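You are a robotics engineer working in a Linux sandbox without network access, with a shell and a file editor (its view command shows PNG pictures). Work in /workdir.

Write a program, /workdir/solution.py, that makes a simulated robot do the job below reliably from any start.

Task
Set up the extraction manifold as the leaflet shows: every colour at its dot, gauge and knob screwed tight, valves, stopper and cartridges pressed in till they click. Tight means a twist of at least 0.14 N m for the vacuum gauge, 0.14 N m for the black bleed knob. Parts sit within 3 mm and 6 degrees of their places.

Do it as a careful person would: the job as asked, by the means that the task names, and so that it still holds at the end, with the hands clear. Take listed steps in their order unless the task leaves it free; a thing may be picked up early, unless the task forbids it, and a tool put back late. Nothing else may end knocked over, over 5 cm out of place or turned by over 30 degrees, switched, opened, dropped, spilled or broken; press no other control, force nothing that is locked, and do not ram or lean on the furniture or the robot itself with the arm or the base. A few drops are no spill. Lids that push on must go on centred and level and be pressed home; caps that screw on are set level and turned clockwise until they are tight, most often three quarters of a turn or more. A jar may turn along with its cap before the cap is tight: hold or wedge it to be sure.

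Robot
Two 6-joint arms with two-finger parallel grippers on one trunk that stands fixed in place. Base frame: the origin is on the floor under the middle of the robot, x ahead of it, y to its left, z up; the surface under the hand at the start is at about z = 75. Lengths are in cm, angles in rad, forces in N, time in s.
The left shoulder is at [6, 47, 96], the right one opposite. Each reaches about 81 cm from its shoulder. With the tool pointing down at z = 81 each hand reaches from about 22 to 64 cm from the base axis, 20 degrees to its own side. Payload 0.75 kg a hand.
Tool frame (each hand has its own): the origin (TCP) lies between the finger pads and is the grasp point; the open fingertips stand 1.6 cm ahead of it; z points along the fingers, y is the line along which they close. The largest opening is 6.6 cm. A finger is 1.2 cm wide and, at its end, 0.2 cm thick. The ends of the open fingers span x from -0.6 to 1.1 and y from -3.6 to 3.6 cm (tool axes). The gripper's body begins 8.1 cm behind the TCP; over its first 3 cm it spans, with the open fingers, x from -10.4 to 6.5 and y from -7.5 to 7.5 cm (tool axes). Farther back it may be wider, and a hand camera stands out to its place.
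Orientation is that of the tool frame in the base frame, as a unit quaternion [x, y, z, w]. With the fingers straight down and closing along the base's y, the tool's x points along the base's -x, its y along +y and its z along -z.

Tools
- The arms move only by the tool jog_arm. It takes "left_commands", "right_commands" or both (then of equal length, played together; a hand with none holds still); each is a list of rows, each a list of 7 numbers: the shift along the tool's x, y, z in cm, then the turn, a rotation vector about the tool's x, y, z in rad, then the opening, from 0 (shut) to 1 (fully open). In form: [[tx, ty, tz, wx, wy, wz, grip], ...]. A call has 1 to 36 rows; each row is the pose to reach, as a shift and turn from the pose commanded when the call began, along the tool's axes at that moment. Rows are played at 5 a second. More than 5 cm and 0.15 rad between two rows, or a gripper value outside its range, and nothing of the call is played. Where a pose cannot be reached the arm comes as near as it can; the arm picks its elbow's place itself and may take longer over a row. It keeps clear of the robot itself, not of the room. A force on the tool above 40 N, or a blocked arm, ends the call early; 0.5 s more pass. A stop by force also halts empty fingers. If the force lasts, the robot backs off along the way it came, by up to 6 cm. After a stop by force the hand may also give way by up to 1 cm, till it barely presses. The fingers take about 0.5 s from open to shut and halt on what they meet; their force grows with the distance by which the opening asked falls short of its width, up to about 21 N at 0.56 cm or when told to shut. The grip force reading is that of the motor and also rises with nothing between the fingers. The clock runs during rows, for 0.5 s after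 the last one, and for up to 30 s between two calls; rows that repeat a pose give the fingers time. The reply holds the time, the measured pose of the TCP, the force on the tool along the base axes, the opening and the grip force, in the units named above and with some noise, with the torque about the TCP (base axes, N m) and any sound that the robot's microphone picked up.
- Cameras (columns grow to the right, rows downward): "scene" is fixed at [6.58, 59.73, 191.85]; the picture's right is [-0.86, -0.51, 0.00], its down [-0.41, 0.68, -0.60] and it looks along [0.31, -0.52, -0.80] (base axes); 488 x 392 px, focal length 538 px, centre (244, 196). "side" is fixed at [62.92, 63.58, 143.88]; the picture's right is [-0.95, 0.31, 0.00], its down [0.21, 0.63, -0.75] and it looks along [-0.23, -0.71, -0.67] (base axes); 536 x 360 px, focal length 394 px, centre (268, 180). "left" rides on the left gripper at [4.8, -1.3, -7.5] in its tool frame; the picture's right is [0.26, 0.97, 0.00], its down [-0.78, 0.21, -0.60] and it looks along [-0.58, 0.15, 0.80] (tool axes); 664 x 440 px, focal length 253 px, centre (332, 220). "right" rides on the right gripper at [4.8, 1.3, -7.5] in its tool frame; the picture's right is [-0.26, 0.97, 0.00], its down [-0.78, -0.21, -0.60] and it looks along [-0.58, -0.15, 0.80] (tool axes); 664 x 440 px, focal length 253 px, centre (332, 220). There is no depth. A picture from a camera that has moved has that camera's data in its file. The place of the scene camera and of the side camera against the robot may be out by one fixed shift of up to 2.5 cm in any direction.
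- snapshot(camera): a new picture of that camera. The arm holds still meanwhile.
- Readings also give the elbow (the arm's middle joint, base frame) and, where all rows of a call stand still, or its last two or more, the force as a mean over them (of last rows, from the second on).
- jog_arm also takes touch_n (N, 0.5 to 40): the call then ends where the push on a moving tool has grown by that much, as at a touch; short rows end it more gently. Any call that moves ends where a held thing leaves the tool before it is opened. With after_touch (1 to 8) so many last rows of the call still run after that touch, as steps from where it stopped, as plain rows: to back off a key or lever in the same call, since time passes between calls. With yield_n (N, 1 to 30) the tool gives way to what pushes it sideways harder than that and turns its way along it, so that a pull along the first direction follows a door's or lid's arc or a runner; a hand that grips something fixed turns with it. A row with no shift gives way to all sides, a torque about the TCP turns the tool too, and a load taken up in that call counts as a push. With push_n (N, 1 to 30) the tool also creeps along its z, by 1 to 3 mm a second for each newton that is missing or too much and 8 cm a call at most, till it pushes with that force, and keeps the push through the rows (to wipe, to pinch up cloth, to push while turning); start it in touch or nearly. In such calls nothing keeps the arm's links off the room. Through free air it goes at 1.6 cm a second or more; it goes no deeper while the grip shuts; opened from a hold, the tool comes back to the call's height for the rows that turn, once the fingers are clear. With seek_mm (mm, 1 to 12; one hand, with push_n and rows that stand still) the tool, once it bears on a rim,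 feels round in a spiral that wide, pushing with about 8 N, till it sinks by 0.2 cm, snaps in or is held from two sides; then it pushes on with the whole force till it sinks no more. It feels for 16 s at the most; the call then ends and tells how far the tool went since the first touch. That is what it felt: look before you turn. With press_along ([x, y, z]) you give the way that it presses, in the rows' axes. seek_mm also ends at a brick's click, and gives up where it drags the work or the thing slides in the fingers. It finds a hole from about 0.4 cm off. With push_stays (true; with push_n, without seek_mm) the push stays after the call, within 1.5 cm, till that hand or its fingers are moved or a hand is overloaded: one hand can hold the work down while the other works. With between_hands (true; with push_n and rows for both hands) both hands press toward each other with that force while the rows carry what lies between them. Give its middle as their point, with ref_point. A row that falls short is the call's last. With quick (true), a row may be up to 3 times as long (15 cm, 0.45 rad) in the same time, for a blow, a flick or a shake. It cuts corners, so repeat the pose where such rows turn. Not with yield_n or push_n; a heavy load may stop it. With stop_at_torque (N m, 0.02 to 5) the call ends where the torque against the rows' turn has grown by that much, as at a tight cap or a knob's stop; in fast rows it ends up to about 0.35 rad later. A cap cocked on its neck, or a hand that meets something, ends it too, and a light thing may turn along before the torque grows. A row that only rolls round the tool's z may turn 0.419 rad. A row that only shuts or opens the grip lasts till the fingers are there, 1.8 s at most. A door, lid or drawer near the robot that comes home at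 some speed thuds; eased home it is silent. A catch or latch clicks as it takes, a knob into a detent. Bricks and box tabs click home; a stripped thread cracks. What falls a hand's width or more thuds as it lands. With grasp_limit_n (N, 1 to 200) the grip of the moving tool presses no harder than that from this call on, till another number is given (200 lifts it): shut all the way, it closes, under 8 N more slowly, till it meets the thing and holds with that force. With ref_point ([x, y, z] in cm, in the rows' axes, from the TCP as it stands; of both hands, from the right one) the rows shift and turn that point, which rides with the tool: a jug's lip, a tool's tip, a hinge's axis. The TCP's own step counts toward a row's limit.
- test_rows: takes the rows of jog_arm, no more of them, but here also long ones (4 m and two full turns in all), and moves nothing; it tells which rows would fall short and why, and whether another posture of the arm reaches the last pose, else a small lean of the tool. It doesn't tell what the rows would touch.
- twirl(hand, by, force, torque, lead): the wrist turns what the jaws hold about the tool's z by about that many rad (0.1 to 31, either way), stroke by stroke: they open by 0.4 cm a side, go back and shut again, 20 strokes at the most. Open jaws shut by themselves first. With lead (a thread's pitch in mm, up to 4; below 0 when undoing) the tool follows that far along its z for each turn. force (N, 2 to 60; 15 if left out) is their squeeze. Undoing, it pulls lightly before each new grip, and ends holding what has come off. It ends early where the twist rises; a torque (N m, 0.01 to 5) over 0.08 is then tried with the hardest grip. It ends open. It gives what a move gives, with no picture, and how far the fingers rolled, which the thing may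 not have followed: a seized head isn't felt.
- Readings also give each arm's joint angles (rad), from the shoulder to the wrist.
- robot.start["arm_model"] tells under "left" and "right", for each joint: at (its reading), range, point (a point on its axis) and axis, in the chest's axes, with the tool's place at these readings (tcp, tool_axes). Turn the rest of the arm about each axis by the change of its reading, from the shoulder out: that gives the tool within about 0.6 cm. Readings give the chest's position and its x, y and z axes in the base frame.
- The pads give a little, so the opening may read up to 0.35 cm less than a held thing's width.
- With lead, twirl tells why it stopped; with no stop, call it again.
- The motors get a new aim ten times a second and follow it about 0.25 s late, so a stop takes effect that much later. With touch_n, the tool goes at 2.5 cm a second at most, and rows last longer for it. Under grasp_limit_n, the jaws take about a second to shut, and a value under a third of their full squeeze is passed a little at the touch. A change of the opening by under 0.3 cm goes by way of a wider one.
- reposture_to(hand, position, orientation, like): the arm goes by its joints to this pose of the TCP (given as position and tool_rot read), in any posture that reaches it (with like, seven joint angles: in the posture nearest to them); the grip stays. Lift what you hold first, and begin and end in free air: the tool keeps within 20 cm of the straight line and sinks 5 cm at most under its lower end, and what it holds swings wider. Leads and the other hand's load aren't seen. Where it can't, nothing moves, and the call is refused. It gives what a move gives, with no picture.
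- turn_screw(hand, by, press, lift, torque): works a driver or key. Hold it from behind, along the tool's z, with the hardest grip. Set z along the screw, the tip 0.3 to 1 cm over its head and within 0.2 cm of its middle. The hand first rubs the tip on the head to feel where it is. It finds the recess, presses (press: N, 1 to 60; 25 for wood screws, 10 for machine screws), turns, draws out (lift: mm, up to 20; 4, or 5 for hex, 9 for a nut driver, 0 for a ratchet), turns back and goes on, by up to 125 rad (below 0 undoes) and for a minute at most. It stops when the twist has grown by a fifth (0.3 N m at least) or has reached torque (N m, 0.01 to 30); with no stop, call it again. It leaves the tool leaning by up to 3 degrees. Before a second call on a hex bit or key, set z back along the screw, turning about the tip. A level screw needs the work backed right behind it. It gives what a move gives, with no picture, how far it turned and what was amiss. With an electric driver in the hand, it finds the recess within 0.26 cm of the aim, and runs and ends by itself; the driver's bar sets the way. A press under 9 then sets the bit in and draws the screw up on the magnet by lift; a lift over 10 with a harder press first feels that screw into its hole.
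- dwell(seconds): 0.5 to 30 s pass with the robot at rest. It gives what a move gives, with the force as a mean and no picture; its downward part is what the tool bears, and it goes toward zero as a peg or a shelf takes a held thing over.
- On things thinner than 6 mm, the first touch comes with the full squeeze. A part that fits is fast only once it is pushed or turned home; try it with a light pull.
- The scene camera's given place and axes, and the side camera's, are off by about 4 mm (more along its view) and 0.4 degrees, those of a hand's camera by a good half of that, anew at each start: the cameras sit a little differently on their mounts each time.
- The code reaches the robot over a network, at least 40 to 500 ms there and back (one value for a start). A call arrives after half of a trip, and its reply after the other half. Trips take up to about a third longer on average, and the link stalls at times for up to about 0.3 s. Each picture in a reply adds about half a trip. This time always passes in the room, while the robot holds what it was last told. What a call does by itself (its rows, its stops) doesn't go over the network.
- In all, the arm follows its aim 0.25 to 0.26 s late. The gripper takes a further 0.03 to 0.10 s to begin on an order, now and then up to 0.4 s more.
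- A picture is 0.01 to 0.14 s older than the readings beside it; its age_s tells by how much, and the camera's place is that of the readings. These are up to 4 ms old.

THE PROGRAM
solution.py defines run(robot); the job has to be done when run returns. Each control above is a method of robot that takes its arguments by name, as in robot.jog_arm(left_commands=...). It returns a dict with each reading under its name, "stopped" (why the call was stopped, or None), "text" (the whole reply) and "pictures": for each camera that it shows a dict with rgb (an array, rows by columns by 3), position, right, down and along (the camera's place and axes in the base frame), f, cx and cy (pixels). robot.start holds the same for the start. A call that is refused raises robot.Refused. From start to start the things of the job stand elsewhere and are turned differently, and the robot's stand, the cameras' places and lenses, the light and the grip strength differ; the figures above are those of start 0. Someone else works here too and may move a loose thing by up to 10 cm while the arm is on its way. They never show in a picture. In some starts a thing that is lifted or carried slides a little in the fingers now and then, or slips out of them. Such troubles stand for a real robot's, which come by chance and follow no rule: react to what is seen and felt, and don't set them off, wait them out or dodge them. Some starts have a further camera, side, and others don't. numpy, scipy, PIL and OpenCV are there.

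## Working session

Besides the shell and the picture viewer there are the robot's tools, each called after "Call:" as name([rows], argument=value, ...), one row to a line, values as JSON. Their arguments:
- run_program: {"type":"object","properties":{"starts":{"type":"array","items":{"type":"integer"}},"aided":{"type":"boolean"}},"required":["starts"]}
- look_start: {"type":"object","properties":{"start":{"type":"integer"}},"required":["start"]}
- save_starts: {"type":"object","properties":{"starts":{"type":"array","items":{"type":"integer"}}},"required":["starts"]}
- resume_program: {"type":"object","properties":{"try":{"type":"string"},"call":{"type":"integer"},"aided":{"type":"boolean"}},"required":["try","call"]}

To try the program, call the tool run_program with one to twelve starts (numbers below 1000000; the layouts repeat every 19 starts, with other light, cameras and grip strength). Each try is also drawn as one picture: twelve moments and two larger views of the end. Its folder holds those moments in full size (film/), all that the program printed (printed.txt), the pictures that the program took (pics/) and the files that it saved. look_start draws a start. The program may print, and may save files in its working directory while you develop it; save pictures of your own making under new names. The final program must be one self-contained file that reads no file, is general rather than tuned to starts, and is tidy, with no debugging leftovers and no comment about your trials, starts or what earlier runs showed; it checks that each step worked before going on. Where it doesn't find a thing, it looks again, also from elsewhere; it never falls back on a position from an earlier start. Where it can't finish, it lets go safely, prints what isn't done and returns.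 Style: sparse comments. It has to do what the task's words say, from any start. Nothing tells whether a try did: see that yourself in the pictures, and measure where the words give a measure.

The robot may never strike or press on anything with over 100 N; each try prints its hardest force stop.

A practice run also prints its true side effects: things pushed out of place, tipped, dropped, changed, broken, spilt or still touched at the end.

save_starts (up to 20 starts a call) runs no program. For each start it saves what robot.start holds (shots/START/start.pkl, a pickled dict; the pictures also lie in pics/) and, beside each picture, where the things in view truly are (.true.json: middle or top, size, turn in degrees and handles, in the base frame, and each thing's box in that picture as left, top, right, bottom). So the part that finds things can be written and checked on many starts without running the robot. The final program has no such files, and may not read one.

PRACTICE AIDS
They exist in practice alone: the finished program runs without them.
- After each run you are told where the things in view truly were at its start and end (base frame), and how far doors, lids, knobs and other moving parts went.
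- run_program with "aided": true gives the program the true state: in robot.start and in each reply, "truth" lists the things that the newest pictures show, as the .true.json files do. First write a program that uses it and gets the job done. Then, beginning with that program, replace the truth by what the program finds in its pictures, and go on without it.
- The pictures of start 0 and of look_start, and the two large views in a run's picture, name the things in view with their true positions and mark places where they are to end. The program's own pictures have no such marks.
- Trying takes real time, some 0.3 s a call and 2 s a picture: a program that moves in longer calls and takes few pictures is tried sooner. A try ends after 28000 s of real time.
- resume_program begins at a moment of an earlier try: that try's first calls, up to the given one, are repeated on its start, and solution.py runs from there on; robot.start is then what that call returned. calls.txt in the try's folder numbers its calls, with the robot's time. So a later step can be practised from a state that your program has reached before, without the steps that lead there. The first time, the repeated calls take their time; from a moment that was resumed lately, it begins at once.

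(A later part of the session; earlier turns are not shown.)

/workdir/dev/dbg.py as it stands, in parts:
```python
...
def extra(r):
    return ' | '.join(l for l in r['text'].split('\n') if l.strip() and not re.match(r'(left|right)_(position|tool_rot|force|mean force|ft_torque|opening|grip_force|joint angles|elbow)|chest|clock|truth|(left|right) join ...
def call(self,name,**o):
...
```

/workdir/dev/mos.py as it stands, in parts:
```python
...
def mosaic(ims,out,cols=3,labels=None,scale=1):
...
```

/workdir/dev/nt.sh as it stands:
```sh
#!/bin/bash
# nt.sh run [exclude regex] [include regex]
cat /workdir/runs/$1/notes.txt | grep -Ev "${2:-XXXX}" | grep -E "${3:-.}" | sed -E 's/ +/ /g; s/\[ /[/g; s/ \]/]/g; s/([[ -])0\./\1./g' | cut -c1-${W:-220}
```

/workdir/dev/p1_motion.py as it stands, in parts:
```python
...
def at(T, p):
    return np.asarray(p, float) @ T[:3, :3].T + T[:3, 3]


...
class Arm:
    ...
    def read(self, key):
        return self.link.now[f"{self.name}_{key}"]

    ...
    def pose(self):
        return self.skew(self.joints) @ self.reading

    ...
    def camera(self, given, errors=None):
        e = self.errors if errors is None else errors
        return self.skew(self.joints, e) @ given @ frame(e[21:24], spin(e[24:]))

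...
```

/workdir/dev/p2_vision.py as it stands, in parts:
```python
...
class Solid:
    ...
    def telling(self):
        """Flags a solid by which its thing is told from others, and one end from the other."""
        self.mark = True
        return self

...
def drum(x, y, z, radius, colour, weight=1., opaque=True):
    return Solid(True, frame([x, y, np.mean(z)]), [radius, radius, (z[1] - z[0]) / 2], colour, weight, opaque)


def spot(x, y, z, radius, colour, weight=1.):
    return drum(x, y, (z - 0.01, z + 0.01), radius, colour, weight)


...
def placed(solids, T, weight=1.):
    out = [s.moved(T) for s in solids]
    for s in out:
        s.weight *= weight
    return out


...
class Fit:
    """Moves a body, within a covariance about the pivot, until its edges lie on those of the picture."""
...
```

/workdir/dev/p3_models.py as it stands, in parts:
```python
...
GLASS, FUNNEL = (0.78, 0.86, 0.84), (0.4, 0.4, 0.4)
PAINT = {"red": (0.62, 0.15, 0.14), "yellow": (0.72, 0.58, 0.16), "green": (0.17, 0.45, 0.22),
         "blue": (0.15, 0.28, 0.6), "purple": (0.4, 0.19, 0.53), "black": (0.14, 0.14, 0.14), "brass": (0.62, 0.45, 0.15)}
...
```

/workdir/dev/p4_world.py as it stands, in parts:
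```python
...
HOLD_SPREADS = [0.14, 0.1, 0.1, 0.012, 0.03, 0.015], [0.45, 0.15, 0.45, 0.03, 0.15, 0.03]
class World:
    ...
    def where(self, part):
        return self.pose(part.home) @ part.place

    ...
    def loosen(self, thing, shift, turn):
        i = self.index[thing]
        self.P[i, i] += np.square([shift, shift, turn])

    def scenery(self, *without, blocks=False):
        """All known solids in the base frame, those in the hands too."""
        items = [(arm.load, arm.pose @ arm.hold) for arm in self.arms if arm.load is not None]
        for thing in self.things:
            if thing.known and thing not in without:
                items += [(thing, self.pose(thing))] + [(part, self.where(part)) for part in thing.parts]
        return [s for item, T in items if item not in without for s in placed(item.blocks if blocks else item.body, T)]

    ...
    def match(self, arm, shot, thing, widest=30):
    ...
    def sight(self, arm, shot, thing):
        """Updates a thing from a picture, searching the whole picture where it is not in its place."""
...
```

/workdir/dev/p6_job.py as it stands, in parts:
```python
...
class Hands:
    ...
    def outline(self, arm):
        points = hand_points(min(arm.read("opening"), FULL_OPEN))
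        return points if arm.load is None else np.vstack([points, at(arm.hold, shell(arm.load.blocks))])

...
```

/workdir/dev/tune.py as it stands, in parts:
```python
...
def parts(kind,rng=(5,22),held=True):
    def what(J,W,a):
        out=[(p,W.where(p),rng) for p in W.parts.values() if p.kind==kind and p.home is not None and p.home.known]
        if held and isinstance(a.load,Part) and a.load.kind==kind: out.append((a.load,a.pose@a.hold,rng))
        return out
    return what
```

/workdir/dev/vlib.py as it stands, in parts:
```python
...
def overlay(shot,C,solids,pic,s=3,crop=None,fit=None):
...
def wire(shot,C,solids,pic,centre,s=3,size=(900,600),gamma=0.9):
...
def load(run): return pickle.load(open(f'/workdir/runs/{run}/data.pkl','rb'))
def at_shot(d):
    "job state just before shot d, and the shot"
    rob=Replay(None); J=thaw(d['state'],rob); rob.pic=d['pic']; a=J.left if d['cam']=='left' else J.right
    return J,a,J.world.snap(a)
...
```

```bash
cd /workdir/dev; python - <<'E'
import re
s=open('dbg.py').read()
s=s.replace("|chest|clock|truth|","|chest|clock|truth|stops so far|")
open('dbg.py','w').write(s)
s=open('nt.sh').read()
s=s.replace('| grep -Ev "${2:-XXXX}"','| grep -Ev ">> [a-z_]+ stops so far[^|]*$" | grep -Ev "${2:-XXXX}"')
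open('nt.sh','w').write(s)
E
cat mos.py; cat vlib.py; ls ../runs/024_start104 ../runs/024_start104/film
```

```text
import pickle,sys,numpy as np
from PIL import Image,ImageDraw
def mosaic(ims,out,cols=3,labels=None,scale=1):
    w=max(i.shape[1] for i in ims); h=max(i.shape[0] for i in ims)
    w=int(w*scale);h=int(h*scale)
    M=Image.new('RGB',(w*cols,h*((len(ims)+cols-1)//cols)))
    for j,i in enumerate(ims):
        im=Image.fromarray(np.ascontiguousarray(i))
        if scale!=1: im=im.resize((int(im.width*scale),int(im.height*scale)),Image.LANCZOS)
        if labels: ImageDraw.Draw(im).text((3,3),str(labels[j]),fill=(255,0,0))
        M.paste(im,(w*(j%cols),h*(j//cols)))
    M.save(out)
if __name__=='__main__':
    D=pickle.load(open(sys.argv[1],'rb'))['shots']; idx=eval(sys.argv[2])
    mosaic([D[i]['pic']['rgb'] for i in idx],'/workdir/tmp/m.png',int(sys.argv[3]) if len(sys.argv)>3 else 3,[f"{i} {D[i]['tag']}" for i in idx],float(sys.argv[4]) if len(sys.argv)>4 else 1)
import os
for f in ('p1_motion.py','p2_vision.py','p3_models.py','p4_world.py','p5_room.py','p6_job.py','dbg.py'): exec(compile(open('/workdir/dev/'+f).read(),f,'exec'))
import pickle,json
from mos import mosaic
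np.set_printoptions(linewidth=200,suppress=True,precision=2)
def darkmask(shot,pic):
    g=cv2.GaussianBlur(pic['rgb'].astype(np.float32),(0,0),1)
    return g
def overlay(shot,C,solids,pic,s=3,crop=None,fit=None):
    im=cv2.resize(pic['rgb'],None,fx=s,fy=s,interpolation=cv2.INTER_CUBIC)
    im=(255*(im/255.)**0.75).astype(np.uint8)
    o=fit.outline if fit is not None else Outline(shot,C,solids,0.02)
    uv=shot.pixels(C,o.points)
    for k,p in enumerate((uv+0.5)*s-0.5):
        col=(0,255,0) if fit is None or fit.good[k]>0.5 else (255,0,0)
        cv2.circle(im,(int(round(p[0])),int(round(p[1]))),1,col,-1)
    if crop:
        c=((uv.min(0)+uv.max(0))/2*s).astype(int) if len(uv) else np.array([0,0])
        x=int(np.clip(c[0]-crop[0]//2,0,im.shape[1]-crop[0]));y=int(np.clip(c[1]-crop[1]//2,0,im.shape[0]-crop[1]))
        im=im[y:y+crop[1],x:x+crop[0]]
    return im

class Replay:
    def __init__(s,start): s.start=start
    def snapshot(s,camera): return {'pictures':{camera:s.pic}}
def setup(k):
    rob=Replay(pickle.load(open(f'/workdir/shots/{k%19}/start.pkl','rb'))); L=Link(rob); arms=[Arm(L,'left'),Arm(L,'right')]
    return rob,L,{a.name:a for a in arms},World(L,arms)
def wire(shot,C,solids,pic,centre,s=3,size=(900,600),gamma=0.9):
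    im=cv2.resize(pic['rgb'],None,fx=s,fy=s,interpolation=cv2.INTER_CUBIC); im=(255*(im/255.)**gamma).astype(np.uint8)
    for x in solids:
        p,_=x.edges(C[:3,3],shot.f*0.8)
        for u in (shot.pixels(C,p[(p-C[:3,3])@C[:3,2]>1])+0.5)*s-0.5:
            if abs(u).max()<1e4: cv2.circle(im,(int(round(u[0])),int(round(u[1]))),1,(255,0,0),-1)
    c=(shot.pixels(C,np.array(centre))*s).astype(int)
    x=int(np.clip(c[0]-size[0]//2,0,im.shape[1]-size[0]));y=int(np.clip(c[1]-size[1]//2,0,im.shape[0]-size[1]))
    return im[y:y+size[1],x:x+size[0]]
Link.call=_call
Link.picture=lambda s,c: s.robot.pic
def load(run): return pickle.load(open(f'/workdir/runs/{run}/data.pkl','rb'))
def at_shot(d):
    "job state just before shot d, and the shot"
    rob=Replay(None); J=thaw(d['state'],rob); rob.pic=d['pic']; a=J.left if d['cam']=='left' else J.right
    return J,a,J.world.snap(a)
def fake(k):
    "job with true layout k"
    from lay import layout
    rob=Replay(pickle.load(open(f'/workdir/shots/{k%19}/start.pkl','rb'))); J=Job(rob); W=J.world; o=layout(k%19); f=o['off']
    tr={'chamber':o['chamber']-np.r_[0.4*flat(o['chamber'][2])[:2],0],'rack':o.get('rack'),'lid':o.get('lid'),'tube holder':[57,28.5+f,0],'valve holder':[57.5,-33+f,0],'cartridge holder':[57.5,-40.5+f,0],'stand':[49.5,20.5+f,0]}
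    for th in W.things: W.put(th,frame([*tr[th.name][:2],75],rot_z(tr[th.name][2])),.1,.01)
    for th,kind,cols in ((W.tubes,'tube','ybprg'),(W.valves,'valve','grspyb'),(W.cartridges,'cartridge','pgybr')):
        for x,c in zip(th.slots,cols):
            p=Part('stopper') if c=='s' else Part(kind,[n for n in COLOURS if n[0]==c][0]); p.rest(th,frame([x,0,th.seat])); W.parts[p.name]=p
    for n,x in (('knob',-3.2),('gauge',3.5)): p=Part(n); p.rest(W.stand,frame([x,0,.5])); W.parts[n]=p
    return J
def note(*a): pass
../runs/024_start104:
calls.txt
ck150.pkl
ck216.pkl
ck267.pkl
ck360.pkl
ck37.pkl
ck45.pkl
data.pkl
film
film.png
notes.txt
pics
printed.txt
solution.py

../runs/024_start104/film:
00_0s.png
01_28s.png
02_60s.png
03_99s.png
04_130s.png
05_163s.png
06_207s.png
07_260s.png
08_327s.png
09_426s.png
10_530s.png
11_635s.png
```

```bash
cd /workdir/dev; python mos.py ../runs/024_start104/data.pkl "[70,71,73,74,75,76]" 2 0.9
```

```text
(no output)
```

View /workdir/tmp/m.png

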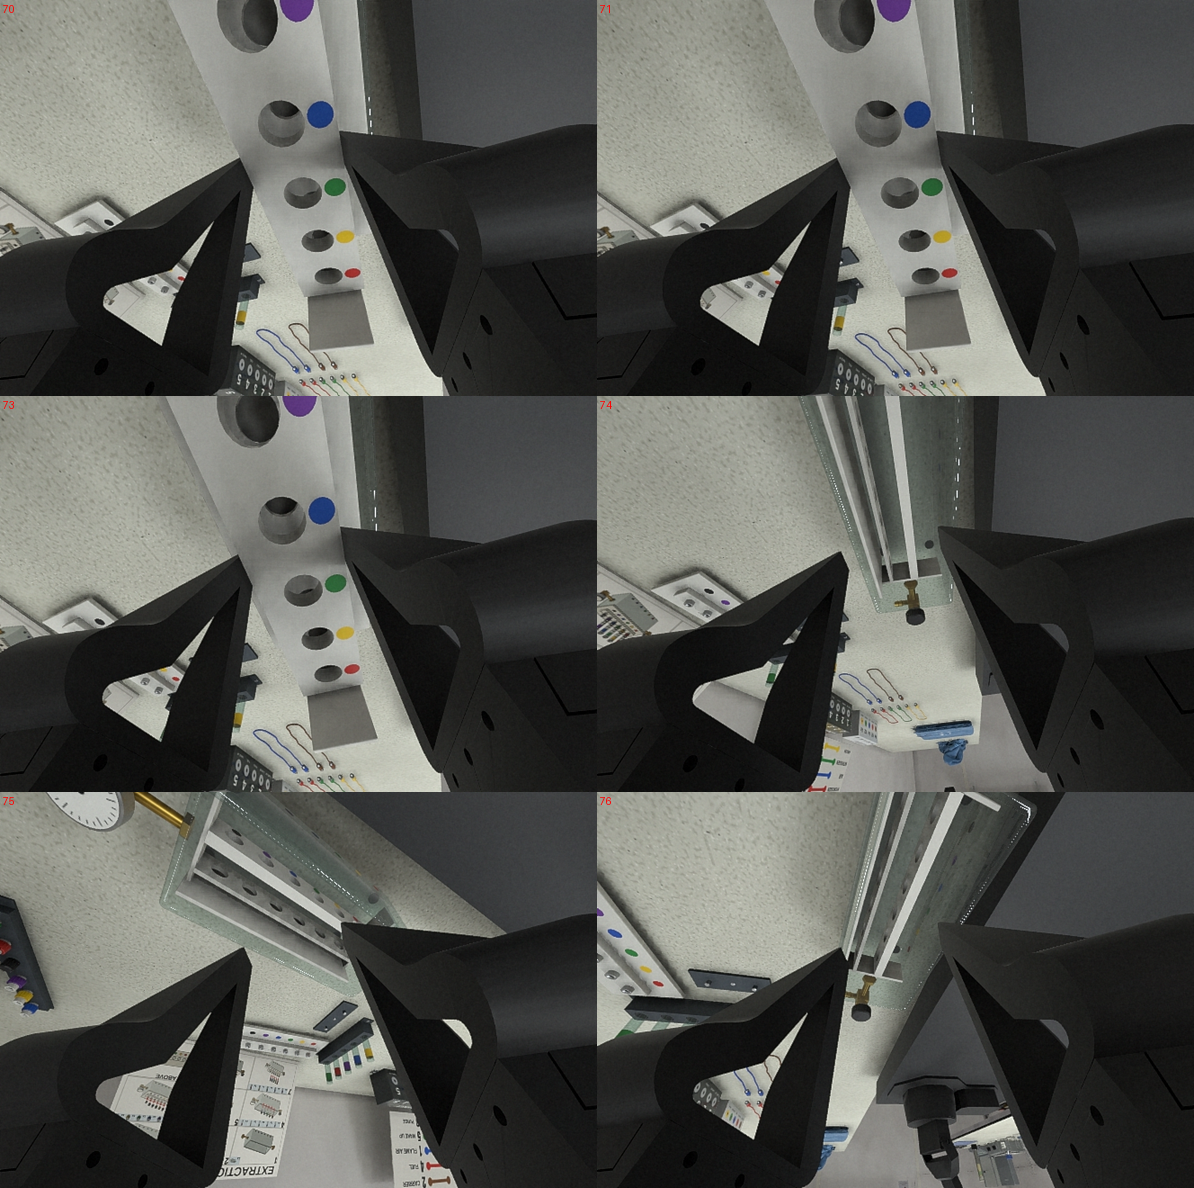

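```bash
cd /workdir/dev; for r in 2 101 103 104; do echo "## $r"; ./nt.sh 024_start$r "stroke|locate" | awk '/lift rack/{p=1} p' | grep -E "look|miss|entered|leaned|down|open|seat" | head -16 | cut -c1-120; done; python mos.py ../runs/024_start101/data.pkl "[58,62,63,64]" 2 0.8
```

```text
## 2
269/65 look right ['cha+'] [26.42 -2.07 -1.68]
272/66 look right ['rac+'] [54.19 -21.52 -1.58]
274/67 look right ['rac+'] [54.2 -21.55 -1.59]
278/68 look right []
280/69 look right ['cha-']
282/70 look right ['cha-']
287/71 look right ['cha-']
289/72 look right ['cha-']
291/73 look right ['cha+'] [26.4 -2.09 -1.68]
293/74 look right ['rac+'] [26.99 -1.62 -1.69]
297/75 look left ['rac-']
300/76 look right ['rac-']
302/77 look right ['rac+'] [26.76 -1.56 -1.69]
304/78 look right ['cha-']
306/79 look right ['cha-']
308/80 look right ['cha+'] [26.38 -2.06 -1.68]
## 101
240/58 look right ['cha+'] [27.08 -1.18 -1.59]
243/59 look right ['rac+'] [54.24 -16.89 -1.8]
245/60 look right ['rac+'] [54.23 -16.88 -1.8]
249/61 look right []
251/62 look right ['cha-']
253/63 look right ['cha-']
254/63 miss [-.02 -.07 -.24] [-.01 .01 -.]
255/63 entered [-.11 -.09 -1.72]
256/63 down [-.02 -.1 -9.42] 3.95
258/63 open 3.98
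264/64 look right ['cha-']
266/65 look right ['cha-']
268/66 look right ['cha-']
270/67 look right ['cha-']
272/68 look right ['cha-']
274/69 look right ['cha-']
## 103
289/69 look right ['cha+'] [26.1 -2.26 1.71]
292/70 look right ['rac+'] [51.41 -13.43 -1.45]
294/71 look right ['rac+'] [51.46 -13.42 -1.45]
298/72 look right []
301/73 look right ['cha-']
303/74 look right ['cha-']
304/74 miss [-.09 -.01 .38] [. . .]
305/74 entered [.02 -.09 -1.25]
306/74 down [.06 -.05 -9.2] 3.99
308/74 open 4.3
311/75 look right ['cha+'] [26.12 -2.24 1.71]
311/75 seat rack .75 99 [.03 .1 -.13] [.03 -.02 -.33] [-.04 .02 -.23 .01 . .01]
312/76 look right ['rac+'] [26.06 -2.33 1.71]
316/77 look left ['tub+'] [57.17 28.25 -.01]
318/78 look left ['tub+'] [57.11 28.25 -.01]
322/79 look left []
## 104
247/62 look right ['cha+'] [25.83 -2.14 -1.7]
250/63 look right ['rac+'] [52.54 -18.39 -1.67]
252/64 look right ['rac+'] [56.42 -20.26 -1.67]
254/65 look right ['cha+'] [25.8 -2.15 -1.7]
256/66 look right ['rac+'] [56.42 -20.31 -1.67]
258/67 look right ['cha+'] [25.82 -2.12 -1.7]
261/68 look right ['rac+'] [56.47 -20.28 -1.67]
263/69 look right ['rac+'] [56.41 -20.24 -1.67]
267/70 look right []
269/71 look right ['cha-']
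271/72 look right ['cha-']
272/72 miss [.1 -.09 .36] [-.01 . .]
273/72 entered [-.01 .11 -.4]
274/72 leaned [-.16 .18 -.68]
276/73 look right ['cha-']
278/74 look right ['cha-']
```

View /workdir/tmp/m.png

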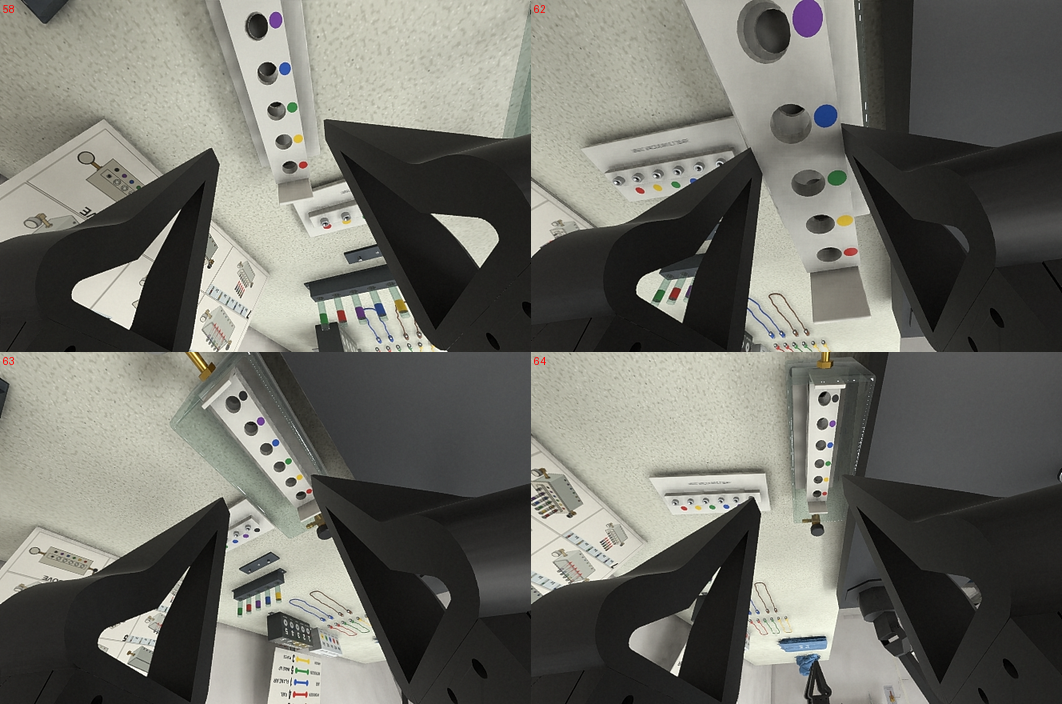

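```bash
cd /workdir/dev; cat > lg.py <<'E'
import pickle,sys,numpy as np
np.set_printoptions(linewidth=200,suppress=True,precision=2)
run,arm,a,b=sys.argv[1],sys.argv[2],int(sys.argv[3]),int(sys.argv[4]); base=int(sys.argv[5]) if len(sys.argv)>5 else 0
L=pickle.load(open(f'../runs/{run}/data.pkl','rb'))['log']
for k in range(a,b+1):
    l=L[k-1-base]; r=l['r']
    if l['name']=='snapshot': print(k,'snap'); continue
    rows=l['o'].get(arm+'_commands',[[0]*7])
    print(k,r['clock'],len(rows),np.array(rows[-1]),np.array(r[arm+'_position']),'F',np.array(r[arm+'_force']),'op',r[arm+'_opening'],r[arm+'_grip_force'],(r['stopped'] or '')[:50])
E
python lg.py 024_start101 right 254 262; python lg.py 024_start103 right 304 309; python lg.py 024_start2 right 281 285;  python lg.py 024_start104 right 272 285
```

```text
254 426.9 2 [ 0.15  0.01  3.66 -0.03  0.05  0.01  0.  ] [27.   -1.76 92.03] F [-0.5  2.2  2.8] op 3.98 32.7 
255 428.2 3 [-0.21  0.31  1.54  0.01  0.   -0.01  0.  ] [26.87 -1.75 90.56] F [0.4 1.1 2. ] op 3.98 32.8 
256 430.4 8 [-0.41  0.11  7.94 -0.01 -0.   -0.    0.  ] [26.95 -1.75 82.85] F [-0.5  2.2  3.6] op 3.95 33.1 
257 431.2 1 [-0.22 -0.05 -0.44  0.   -0.01 -0.    0.  ] [26.94 -1.74 82.8 ] F [-3.8 -5.3  3.5] op 3.95 33.2 
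258 432.5 1 [0.   0.   0.   0.   0.   0.   0.64] [26.94 -1.74 82.8 ] F [-3.7 -6.1  4.6] op 3.98 0.1 
259 434.5 6 [  0.2   -0.83 -10.48   0.03  -0.05   0.02   0.64] [26.8  -2.61 84.63] F [  0.1   1.  -11. ] op 3.98 0.2 stopped in row 6 (right hand): the arm was blocked
260 435.7 3 [ 0.02 -0.28 -5.58  0.03 -0.06  0.01  0.64] [26.81 -2.68 85.6 ] F [  2.6   6.1 -25.3] op 3.98 0.0 
261 436.8 9 [ 12.01   5.17 -12.03   0.05  -0.31   0.41   0.64] [26.22 -3.69 85.52] F [-2.7 -4.8 -2.3] op 4.29 0.0 stopped in row 3 (right hand): the force on the to
262 438.2 4 [ 0.78  0.   -6.7   0.03 -0.06  0.01  0.64] [26.68 -2.87 91.03] F [-0.1  0.2 -5.3] op 4.29 0.1 
304 512.5 2 [-0.11  0.24  1.02  0.01 -0.   -0.01  0.  ] [25.81 -1.47 92.59] F [1.3 1.5 2.8] op 3.99 21.6 
305 513.9 4 [ 0.23 -0.29  1.71 -0.    0.    0.01  0.  ] [25.91 -1.52 90.96] F [1.  2.6 3. ] op 3.99 22.3 
306 516.1 8 [ 0.03  0.3   7.85 -0.   -0.01 -0.    0.  ] [25.95 -1.57 83.01] F [0.2 3.  2.4] op 3.99 22.4 
307 517.0 1 [-0.13 -0.09 -0.55  0.01 -0.01 -0.    0.  ] [25.86 -1.64 82.98] F [-1.6 -2.1  0.5] op 3.99 21.6 
308 518.3 1 [0.   0.   0.   0.   0.   0.   0.64] [25.99 -1.57 82.96] F [-1.6 -2.1  8.6] op 4.3 0.0 
309 520.1 6 [ -0.54  -0.2  -10.07   0.02  -0.03  -0.     0.64] [25.93 -1.52 91.08] F [ 1.   1.1 -6.5] op 4.23 0.1 
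281 452.1 2 [ 0.03  0.08  0.84  0.01 -0.01  0.    0.  ] [26.67 -1.53 94.08] F [ 8.3 17.8 -0.4] op 3.96 21.4 
282 snap
283 453.4 2 [ 0.21  0.2   3.23 -0.    0.04 -0.    0.  ] [26.71 -1.47 92.93] F [2.6 4.3 5. ] op 0.0 0.1 
284 454.1 1 [-0.12 -0.06 -0.42  0.   -0.01 -0.    0.  ] [26.67 -1.44 92.89] F [ 0.2  1.  -0.2] op 0.0 15.1 stopped in row 1 (right hand): the held thing left
285 455.1 1 [0.   0.   0.   0.   0.   0.   0.17] [26.66 -1.44 92.89] F [-0.8 -0.1 -0.5] op 1.12 0.0 
272 482.2 2 [ 0.1  -0.01  0.87  0.01 -0.   -0.    0.  ] [25.68 -0.92 92.79] F [1.5 2.9 3.6] op 3.96 28.0 
273 483.7 4 [ 0.04  0.19  1.73 -0.01 -0.    0.    0.  ] [25.51 -0.82 92.05] F [ 1.   2.6 14.3] op 3.96 28.3 
274 485.0 3 [ 0.19  0.01  0.4  -0.    0.01 -0.    0.  ] [25.37 -0.77 91.77] F [-0.2  2.2 13.5] op 3.96 27.8 
275 486.5 4 [-0.52 -0.13 -6.61  0.01 -0.05 -0.    0.  ] [25.52 -1.01 94.81] F [-0.8  0.  -8.5] op 3.96 27.8 
276 snap
277 488.0 2 [ 0.48 -0.06  3.98 -0.02  0.04 -0.01  0.  ] [25.72 -0.76 93.49] F [1.7 2.3 3.8] op 3.96 27.9 
278 snap
279 489.6 2 [-0.04 -0.    0.45 -0.01 -0.01  0.    0.  ] [25.65 -0.76 92.7 ] F [1.7 5.3 2.3] op 3.96 27.7 
280 491.1 4 [ 0.18 -0.11  1.92 -0.    0.01  0.    0.  ] [25.47 -0.82 91.71] F [ 0.3  4.9 13.2] op 4.0 28.1 
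281 492.3 3 [ 0.2  -0.03  0.39  0.    0.01 -0.    0.  ] [25.32 -0.78 91.43] F [-6.5 -5.9  8.6] op 4.04 27.9 
282 494.8 9 [ 0.41 -0.79  7.69  0.02 -0.01  0.01  0.  ] [25.17 -0.91 83.05] F [-3.9  2.8  3.8] op 0.96 28.3 
283 495.7 1 [-0.24  0.72 -0.62 -0.01 -0.01 -0.01  0.  ] [25.17 -0.91 82.99] F [-1.3 -1.1 -0.7] op 0.96 27.8 
284 501.4 1 [0.   0.   0.   0.   0.   0.   0.64] [25.12 -0.9  82.99] F [-1.1 -0.7  0.5] op 2.56 0.1 
285 503.2 6 [-0.81  0.5  -9.88  0.   -0.03 -0.02  0.64] [25.19 -0.98 91.2 ] F [-1.2  0.  -6.6] op 4.24 0.0 
```

```bash
cd /workdir/runs; for r in 2 101 103 104; do ls -l --time-style=full-iso 024_start$r/{solution.py,film.png,calls.txt} | awk '{print $7,$9}'; done; cd ../dev; ./nt.sh 016_start0 "stroke|locate|look" | tail -12 | cut -c1-170; python - <<'E'
import pickle,numpy as np
D=pickle.load(open('../runs/016_start0/data.pkl','rb')); print(len(D['log']))
for l in D['log'][-12:]:
    r=l['r']
    if r: print(r['clock'],len(l['o'].get('right_commands',[])),r['right_position'],r['right_opening'],r['left_position'],r['left_opening'],r['stopped'])
E
```

```text
00:00:00.000000000 024_start2/calls.txt
00:00:00.000000000 024_start2/film.png
21:04:06.228104799 024_start2/solution.py
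00:00:00.000000000 024_start101/calls.txt
00:00:00.000000000 024_start101/film.png
21:04:07.095129315 024_start101/solution.py
00:00:00.000000000 024_start103/calls.txt
00:00:00.000000000 024_start103/film.png
21:04:06.485268921 024_start103/solution.py
00:00:00.000000000 024_start104/calls.txt
00:00:00.000000000 024_start104/film.png
21:04:06.674292830 024_start104/solution.py
 File "solution.py", line 1634, in run
 J.set_lid(); checkpoint(J,'lid')
 ~~~~~~~~~^^
 File "solution.py", line 1534, in set_lid
 self.travel(arm, shifted(aim(2.5), [12, 0, 0]))
 ~~~~~~~~~~~^^^^^^^^^^^^^^^^^^^^^^^^^^^^^^^^^^^^
 File "solution.py", line 1208, in travel
 self.go(arm, *route, T, step=step)
 ~~~~~~~^^^^^^^^^^^^^^^^^^^^^^^^^^^
 File "solution.py", line 1213, in go
 raise Trouble(f"the {arm.name} arm was stopped: {stopped}")
<run_path>.Trouble: the right arm was stopped: stopped in row 5 (right hand): the held thing left the tool; the commanded pose is now the measured one
94
614.7 1 [22.29, -9.11, 98.71] 4.58 [29.34, 42.41, 104.02] 2.23 None
621.3 30 [43.98, -7.18, 90.05] 4.58 [29.27, 42.44, 104.0] 2.23 None
622.3 2 [44.57, -7.33, 87.36] 4.58 [29.26, 42.45, 104.0] 2.23 None
623.7 2 [44.81, -7.65, 81.84] 4.58 [29.25, 42.45, 104.0] 2.23 None
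625.1 3 [44.74, -7.47, 78.49] 4.58 [29.24, 42.46, 104.01] 2.23 None
626.1 1 [44.73, -7.45, 78.44] 2.76 [29.23, 42.46, 104.01] 2.23 None
627.1 2 [44.75, -7.25, 80.91] 2.76 [29.23, 42.46, 104.02] 2.23 None
629.0 25 [44.38, -6.35, 83.91] 0.0 [29.22, 42.47, 104.03] 2.23 stopped in row 5 (right hand): the held thing left the tool; the commanded pose is now the measured one
```

```bash
cd /workdir/dev; ./nt.sh 024_start103 "XXX" "^(1[3-6][0-9]|17[0-4])/" | cut -c1-130; python lg.py 024_start103 left 146 165 | cut -c1-150
```

```text
138/39 look left ['cha+'] [28.03 11.32 1.68]
138/39 locate knob .81 31 [-15.69 .01 7.44] [-. -.]
138/39 stroke -.6 [-.15 .02 -.72 . .01 -.04]
147/40 look left ['cha+'] [28.08 11.3 1.67]
147/40 locate knob .79 29 [-15.69 .01 7.35] [-. -.]
147/40 stroke -.69 [-.07 .15 -.76 .01 . -.05]
155/40 >> jog_arm stops so far: 1 | stopped in row 3 (left hand): the arm was blocked (hand on something outside); the commanded p
156/41 look left ['cha-']
156/41 locate knob .0 0 [-15.7 . 7.35] [. .]
158/42 look left ['cha+'] [25.35 8.8 1.84]
158/42 locate knob .99 25 [-15.72 . 7.22] [. -.]
158/42 stroke -.69 [1.21 2.39 4.72 .02 -.01 -2.6]
163/42 >> jog_arm stops so far: 1 | stopped in row 3 (left hand): the torque grew by the amount asked; the commanded pose is now t
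165/42 tighten .01 .03 [-.35, -.13, .11]
166/42 tighten .01 .03 [-.3, -.12, .15]
167/42 tighten .01 .03 [-.26, -.17, .15]
168/42 tighten .01 .03 [-.36, -.18, .18]
169/42 tighten .01 .02 [-.18, -.02, .19]
170/42 tighten .01 .03 [-.26, -.11, .2]
174/43 look left ['cha+'] [25.42 8.71 1.83]
174/43 locate knob .9 27 [-15.7 -.01 7.21] [-. .]
174/43 screwed -.83
174/43 == checkpoint 174 screwing on the knob t=310.0
174/43 ## 3 screwing on the gauge
174/43 drag chamber right [-10.97 -.27 10.55] 4.71 0 (9.8, 0, 0) [25.22 8.66 1.81] [22.89 8.38 1.57] 27.05 2
146 272.4 6 [ 0.    0.    0.   -0.    0.   -2.4   0.59] [29.38 -4.23 84.11] F [ 4.  -9.3  2.2] op 3.88 0.0 
147 snap
148 274.5 5 [-0.02  0.07  0.16 -0.01  0.   -0.04  0.59] [29.32 -4.48 84.85] F [ 2.4 -4.5  3.3] op 3.88 0.0 
149 275.9 1 [0. 0. 0. 0. 0. 0. 0.] [29.37 -4.38 84.66] F [-4.8 11.7  3.5] op 2.69 8.6 
150 278.8 11 [ 0.    0.    0.   -0.   -0.    2.74  0.  ] [29.34 -4.22 84.3 ] F [0.2 1.6 3.2] op 2.69 8.4 
151 282.7 10 [ 0.    0.    0.   -0.   -0.    2.49  0.  ] [29.11 -4.53 84.22] F [ 0.9 -4.6  0.7] op 2.34 10.3 
152 283.5 1 [ 0.13  0.33 -0.24 -0.01  0.01  0.    0.  ] [29.12 -4.57 84.22] F [ 3.6 -6.3  2.9] op 2.34 10.2 
153 285.0 1 [0.   0.   0.   0.   0.   0.   0.59] [29.12 -4.57 84.22] F [ 0.4  0.3 -1. ] op 3.92 0.1 
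154 287.1 7 [ 0.    0.    0.    0.   -0.   -2.6   0.59] [30.15 -3.78 84.11] F [ 0.8 13.1  3.5] op 3.92 0.1 
155 288.3 7 [ 0.    0.    0.   -0.    0.   -2.6   0.59] [30.4  -3.64 84.14] F [-1.2  3.   2.1] op 3.92 0.0 stopped in row 3 (left hand): the arm was b
156 snap
157 289.8 3 [-0.61  0.2  -7.21 -0.   -0.06 -0.    0.59] [30.5 -4.1 89.6] F [-1.   1.5 -5.5] op 3.92 0.0 
158 snap
159 295.8 24 [-1.13 -2.44  4.17 -0.07  0.05 -2.49  0.59] [29.41 -6.39 87.9 ] F [-7.7 18.3 -1.4] op 3.92 0.0 
160 296.8 2 [-0.12  0.24  1.51 -0.   -0.02 -0.11  0.59] [29.11 -6.48 86.66] F [-2.1  5.4  1.9] op 3.92 0.0 
161 298.4 5 [ 0.38 -0.48 -0.82  0.02  0.06  0.    0.59] [29.17 -6.58 85.15] F [  9.  -22.8  -1.1] op 3.92 0.2 
162 299.9 1 [0. 0. 0. 0. 0. 0. 0.] [29.39 -6.52 85.04] F [ 1.9 -5.3 -1.3] op 2.69 8.2 
163 301.0 11 [ 0.    0.    0.    0.   -0.    2.74  0.  ] [29.31 -6.43 85.18] F [-4.7  9.7 -0.1] op 2.69 8.4 stopped in row 3 (left hand): the torque g
164 301.8 1 [0. 0. 0. 0. 0. 0. 0.] [29.31 -6.43 85.18] F [-5.  11.6  0.3] op 2.66 20.9 
165 302.6 1 [ 0.    0.    0.    0.   -0.    0.03  0.  ] [29.31 -6.43 85.18] F [-6.2 11.3 -0.5] op 2.66 21.0 
```

```bash
cd /workdir/dev; cat > t13.py <<'E'
import pickle,sys,numpy as np
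from scipy.spatial.transform import Rotation
for run in sys.argv[1:]:
    L=pickle.load(open(f'../runs/{run}/data.pkl','rb'))['log']; prev=None; out=[]
    for k,l in enumerate(L):
        r=l['r']
        if not r: continue
        if 'stop_at_torque' in l['o']:
            rows=l['o']['left_commands']; d=abs(r['left_joint angles'][6]-prev['left_joint angles'][6])
            out.append(f"{k+1}:{1000*(rows[-1][5]-d):.0f}/{r['left_ft_torque'][2]:.2f}/{r['left_opening']}{'S' if r['stopped'] else ''}")
        prev=r
    print(run,' '.join(out))
E
python t13.py 024_start2 024_start101 024_start103 024_start104
```

```text
024_start2 104:8/0.03/2.7 105:2/0.00/2.7 112:22/0.07/2.66 113:-14/-0.02/2.66 120:21/0.07/2.66 121:-3/0.11/2.66 128:24/0.11/2.7 129:-1/0.07/2.7 136:9/0.01/2.7 137:4/0.03/2.7 144:7/0.11/2.7 145:6/0.07/2.7 152:3/-0.03/2.7 153:1043/-0.15/2.74S 183:7/0.08/4.14 184:6/0.10/4.14 192:9/0.03/4.07 193:2/0.07/4.07 200:11/0.09/4.07 201:0/0.03/4.07 208:193/-0.29/4.1S
024_start101 91:13/0.11/2.68 92:5/0.02/2.68 100:1/-0.03/2.68 101:4/0.09/2.68 108:14/0.10/2.7 109:-3/-0.02/2.68 116:14/0.10/2.7 117:1/0.07/2.7 124:19/0.10/2.7 125:-13/0.02/2.7 132:19/0.08/2.7 133:-1/0.08/2.7 141:5/-0.04/2.68 142:599/-0.07/2.73S 176:14/0.04/4.08 177:-3/0.07/4.08 185:10/0.05/4.08 186:3/0.07/4.08 194:13/0.03/4.11 195:1/0.02/4.08 203:1586/-0.26/4.11S
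024_start103 97:8/0.02/2.69 98:-1/0.02/2.69 105:14/0.07/2.69 106:-1/0.07/2.69 114:14/0.03/2.69 115:-10/0.06/2.69 123:4/0.03/2.69 124:7/0.05/2.66 132:8/0.04/2.69 133:7/0.04/2.69 141:8/0.03/2.69 142:1/0.03/2.69 150:10/0.04/2.69 151:-8/0.11/2.34 163:2567/-0.14/2.69S 223:12/0.10/4.03 224:2/0.16/4.03 234:11/0.03/4.13 235:11/0.10/4.13 243:6/0.05/4.09 244:8/0.02/4.09 252:272/-0.17/4.09S
024_start104 94:19/0.05/2.68 95:-2/0.00/2.68 102:17/0.00/2.68 103:-11/-0.01/2.68 110:3/0.02/2.72 111:0/-0.02/2.72 118:16/0.09/2.72 119:-8/0.00/2.72 126:5/0.06/2.72 127:10/0.09/2.72 134:20/0.07/2.68 135:-4/0.01/2.68 143:11/-0.02/2.68 144:746/-0.15/2.72S 183:14/0.06/4.08 184:-1/0.04/4.08 192:11/0.09/4.08 193:-1/0.00/4.08 201:15/0.07/4.08 202:-0/0.03/4.08 210:1739/-0.22/4.08S
```

```bash
cd /workdir/dev; ./nt.sh 024_start103 "XXX" "locate .*(valve|stopper|cartridge|tube)" | awk '{print $1,$3,$4,$5,$6,$7,$8,$9}' | grep -v "^.*XX" | awk 'NR%3==0 || /^56[3-8]/' | cut -c1-70 | paste - - | head -30; cat > t14.py <<'E'
from vlib import *
import sys
D=load(sys.argv[1])['shots']; ims=[]
for i in eval(sys.argv[2]):
    J,a,shot=at_shot(D[i]); W=J.world; part=W.parts[sys.argv[3]]; W.sight(a,shot,part.home)
    T=W.where(part); ims.append(wire(shot,a.camera(shot.T),placed(part.body,T),D[i]['pic'],T[:3,3],4,(400,400)))
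mosaic(ims,'/workdir/tmp/m.png',3)
E
python t14.py 024_start103 "[148,149,150]" "yellow valve"
```

```text
333/82 red tube .58 16 [-7.97 -.08 .38]	353/88 yellow tube .63 15 [-4.74 -.08 .26]
374/94 green tube .73 16 [-1.58 . .32]	394/100 blue tube .69 17 [1.65 -.1 .38]
414/106 purple tube .72 16 [4.82 -.06 .46]	479/125 stopper 1.0 20 [8.04 -.01 2.71] [-.
499/131 purple valve .79 33 [4.82 .01 2.74]	521/137 blue valve .6 29 [1.54 .02 2.48]
542/143 green valve .85 31 [-1.6 .02 2.67]	564/149 yellow valve .39 17 [-4.8 . 2.75]
566/150 yellow valve .46 13 [-4.8 . 2.75]	568/151 yellow valve .14 4 [-4.8 . 2.75]
571/152 red valve .74 19 [5.71 -. .8]	593/158 purple cartridge 1.0 56 [7.56 . .41]
613/164 blue cartridge .99 55 [-3.83 .01 .41]	633/170 green cartridge 1.0 54 [3.76 . .41]
653/176 yellow cartridge .97 50 [-.04 . .41]	672/182 red cartridge 1.0 42 [-7.7 .01 .4]
```

View /workdir/tmp/m.png

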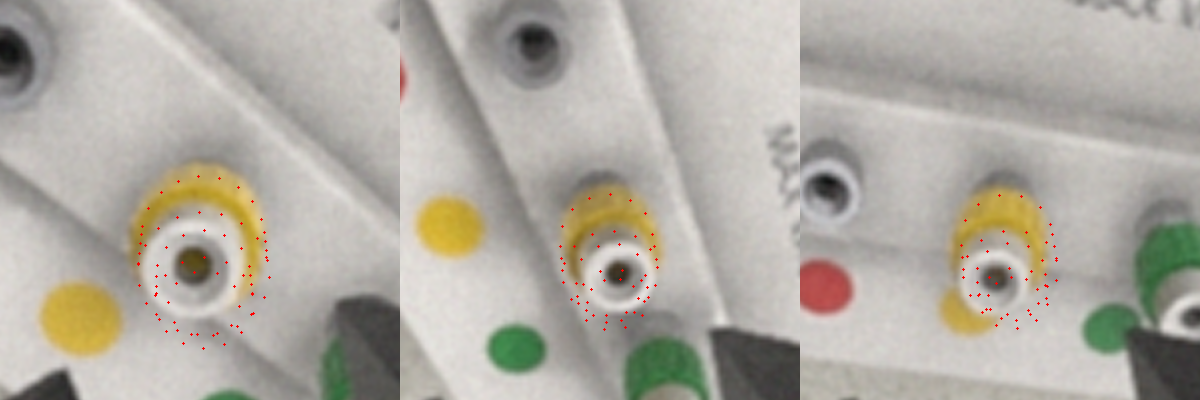

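```bash
cd /workdir/dev; cat > t14.py <<'E'
from vlib import *
import sys
D=load(sys.argv[1])['shots']; ims=[]
for i,n in eval(sys.argv[2]):
    J,a,shot=at_shot(D[i]); W=J.world; part=W.parts[n]; W.sight(a,shot,part.home)
    T=W.where(part); C=a.camera(shot.T); side=.08
    fit=Fit(shot,C,part.body,T,np.diag(np.square([side,side,.3,.1*side,.1*side,.001])),at(T,[0,0,part.grasp]),W.scenery(part))
    print(i,n,round(fit.share,2),round(fit.count),fit.x,[(round(fit.good[fit.outline.owner==k].sum()),int((fit.outline.owner==k).sum())) for k in range(len(part.body))])
    ims.append(overlay(shot,C,None,D[i]['pic'],5,(400,400),fit))
mosaic(ims,'/workdir/tmp/m.png',3)
E
python t14.py 024_start103 "[(148,'yellow valve'),(149,'yellow valve'),(150,'yellow valve'),(136,'blue valve'),(142,'green valve'),(81,'red tube')]"
```

```text
148 yellow valve 0.39 17 [-0.02 -0.14 -0.59  0.   -0.   -0.  ] [(5, 24), (9, 23), (7, 13)]
149 yellow valve 0.46 13 [-0.09 -0.05 -0.46  0.   -0.   -0.  ] [(4, 14), (7, 18), (6, 10)]
150 yellow valve 0.14 4 [ 0.01 -0.08 -0.26  0.   -0.   -0.  ] [(0, 15), (4, 17), (2, 10)]
136 blue valve 0.6 29 [-0.01 -0.06 -0.27  0.    0.   -0.  ] [(10, 25), (14, 28), (11, 14)]
142 green valve 0.85 31 [-0.02 -0.   -0.08  0.    0.    0.  ] [(12, 13), (16, 23), (11, 13)]
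81 red tube 0.58 16 [ 0.07  0.04 -0.   -0.    0.   -0.  ] [(15, 25), (7, 19)]
```

View /workdir/tmp/m.png

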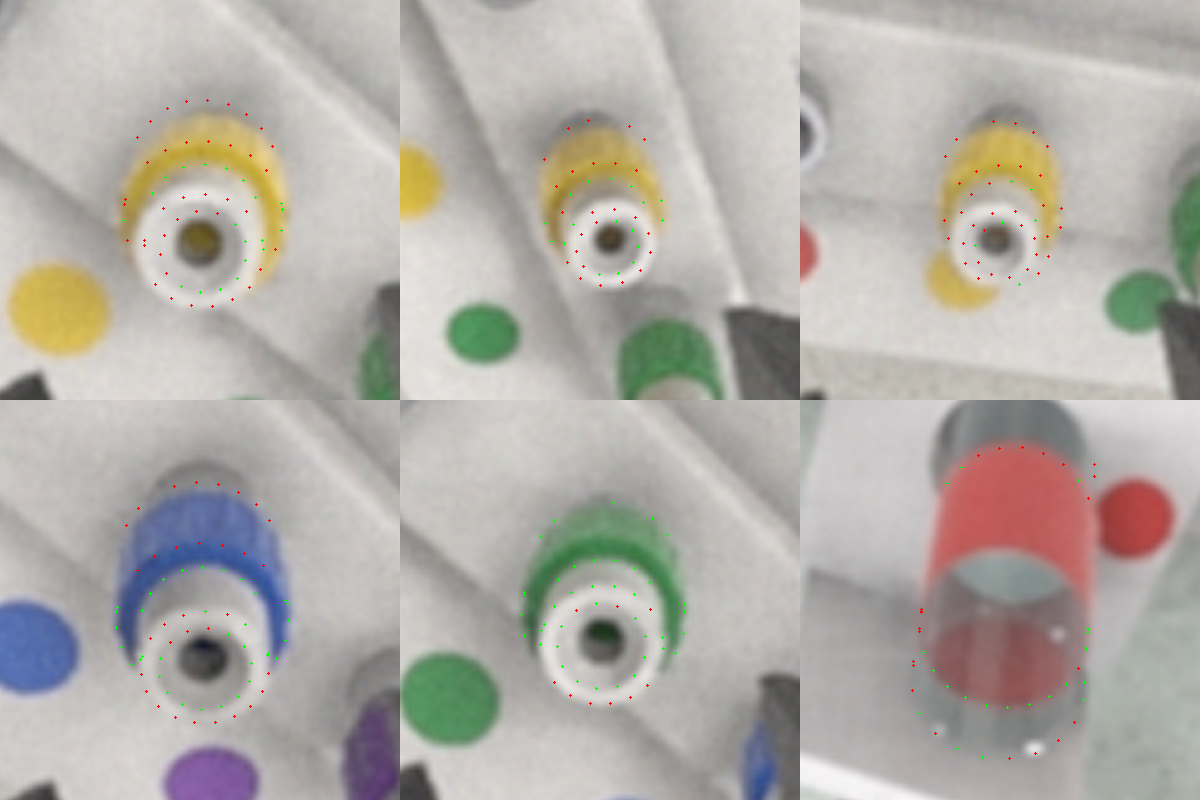

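```bash
cd /workdir/dev; cat > t15.py <<'E'
from vlib import *
cases=[]
for run in ('024_start103','023_start0'):
    for i,d in enumerate(load(run)['shots']):
        if d['cam']!='right' or (run[2]=='4' and i<118): continue
        J,a,shot=at_shot(d); W=J.world
        if a.load is not None:
            if getattr(a.load,'kind','')=='valve':
                W.sight(a,shot,W.lid); cases.append(('hand',J,a,shot,a.load,i))
            continue
        ps=[p for p in W.parts.values() if p.kind=='valve' and p.home is not None and np.linalg.norm(W.where(p)[:3,3]-a.pose[:3,3])<14]
        if ps:
            p=min(ps,key=lambda p:np.linalg.norm(W.where(p)[:2,3]-a.pose[:2,3]))
            if np.linalg.norm(W.where(p)[:2,3]-a.pose[:2,3])<1.5 or i in (149,150):
                W.sight(a,shot,p.home); cases.append(('lid' if p.home is W.lid else 'holder',J,a,shot,p,i))
pl=(.66,.66,.66)
def models(paint):
    base=[drum(0,0,(1.24,2.41),.81,paint).telling(),drum(0,0,(2.41,3.17),.58,pl)]
    pale=[drum(0,0,(1.24,2.41),.81,paint*.8+.12).telling(),drum(0,0,(2.41,3.16),.58,pl)]
    return {'old':base+[spot(0,0,3.17,.42,FUNNEL,.5)],
     'ring':base+[spot(0,0,3.17,.58,(.86,.86,.86),.5),spot(0,0,3.18,.42,(.66,.66,.66),.5)],
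     'ring+hole':base+[spot(0,0,3.17,.58,(.86,.86,.86),.5),spot(0,0,3.18,.42,(.66,.66,.66),.5),spot(0,0,3.19,.2,(.25,.25,.25),.3)],
     'pale ring':pale+[spot(0,0,3.17,.58,(.86,.86,.86),.5),spot(0,0,3.18,.42,(.66,.66,.66),.5)],
     'bare':base}
for name in models(np.zeros(3)):
    res={}
    for kind,J,a,shot,p,i in cases:
        W=J.world; body=models(np.array(PAINT[p.colour]))[name]; C=a.camera(shot.T)
        if kind=='hand':
            T=a.pose; axes=np.kron(np.eye(2),T[:3,:3])
            fit=Fit(shot,C,body,T@a.hold,axes@np.diag(np.square(HOLD_SPREADS[0]))@axes.T,at(T,[.27,0,.9]),W.scenery(p),45); x=axes.T@fit.x
        else:
            T=W.where(p); side,h=(.08,.3) if kind=='lid' else (.3,.06)
            fit=Fit(shot,C,body,T,np.diag(np.square([side,side,h,.1*side,.1*side,.001])),at(T,[0,0,p.grasp]),W.scenery(p)); x=fit.x
        res.setdefault(kind,[]).append(np.r_[fit.share,fit.count,x[:3]])
    for k,v in res.items():
        v=np.array(v); print(f'{name:10} {k:7}',len(v),'mean',v.mean(0),'sd',v.std(0)[2:],'min share',v[:,0].min().round(2))
E
python t15.py
```

```text
Traceback (most recent call last):
  File "/workdir/dev/t15.py", line 34, in <module>
    fit=Fit(shot,C,body,T,np.diag(np.square([side,side,h,.1*side,.1*side,.001])),at(T,[0,0,p.grasp]),W.scenery(p)); x=fit.x
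                                                                                                                      ^^^^^
AttributeError: 'Fit' object has no attribute 'x'
```

```bash
cd /workdir/dev; sed -i 's/W.scenery(p)); x=fit.x/W.scenery(p)); x=getattr(fit,"x",None)/; s/^        res.setdefault/        if x is not None: res.setdefault/' t15.py; python t15.py
```

```text
old        holder  18 mean [ 0.88 33.09 -0.   -0.    0.  ] sd [0.01 0.01 0.01] min share 0.58
old        hand    27 mean [ 0.73 27.63 -0.    0.01 -0.  ] sd [0.04 0.05 0.02] min share 0.6
old        lid     17 mean [ 0.7  21.7  -0.02 -0.02 -0.13] sd [0.02 0.04 0.17] min share 0.14
ring       holder  18 mean [ 0.86 31.95 -0.   -0.    0.  ] sd [0.01 0.01 0.  ] min share 0.56
ring       hand    27 mean [ 0.69 28.42 -0.    0.01  0.  ] sd [0.04 0.05 0.01] min share 0.55
ring       lid     17 mean [ 0.72 22.52 -0.02 -0.02 -0.14] sd [0.02 0.04 0.17] min share 0.15
ring+hole  holder  18 mean [ 0.84 33.58 -0.   -0.    0.  ] sd [0.01 0.01 0.  ] min share 0.59
ring+hole  hand    27 mean [ 0.65 28.6  -0.    0.01  0.  ] sd [0.04 0.05 0.01] min share 0.51
ring+hole  lid     17 mean [ 0.71 23.22 -0.02 -0.02 -0.14] sd [0.02 0.04 0.17] min share 0.15
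pale ring  holder  18 mean [ 0.84 31.29 -0.   -0.    0.  ] sd [0.01 0.01 0.  ] min share 0.52
pale ring  hand    27 mean [ 0.67 25.04 -0.    0.01  0.  ] sd [0.04 0.05 0.02] min share 0.53
pale ring  lid     18 mean [ 0.72 21.14 -0.02 -0.02 -0.13] sd [0.02 0.04 0.17] min share 0.12
bare       holder  18 mean [ 0.9  28.27 -0.    0.    0.  ] sd [0.01 0.01 0.01] min share 0.64
bare       hand    27 mean [ 0.74 21.49 -0.01  0.01  0.01] sd [0.03 0.05 0.02] min share 0.54
bare       lid     17 mean [ 0.68 18.32 -0.01 -0.01 -0.09] sd [0.03 0.02 0.13] min share 0.13
```

```bash
cd /workdir/dev; cat > t16.py <<'E'
from vlib import *
import sys
D=load(sys.argv[1])['shots']; ims=[]
for i,n in eval(sys.argv[2]):
    J,a,shot=at_shot(D[i]); W=J.world; th=getattr(W,n); W.loosen(th,.1,.01)
    fit=W.match(a,shot,th); C=a.camera(shot.T)
    print(i,n,round(fit.share,2),round(fit.count),fit.x, W.x[W.index[th]], W.bench)
    ims.append(overlay(shot,C,None,D[i]['pic'],2,(700,500),fit))
mosaic(ims,'/workdir/tmp/m.png',2)
E
python t16.py 024_start103 "[(148,'lid'),(150,'lid')]"
```

```text
148 lid 0.56 71 [ 0.02  0.06  0.08  0.   -0.   -0.  ] [26.01 -2.3   1.71] 75.03925820585009
150 lid 0.6 114 [-0.    0.02  0.02  0.   -0.   -0.  ] [26.   -2.31  1.71] 75.03844774647342
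```

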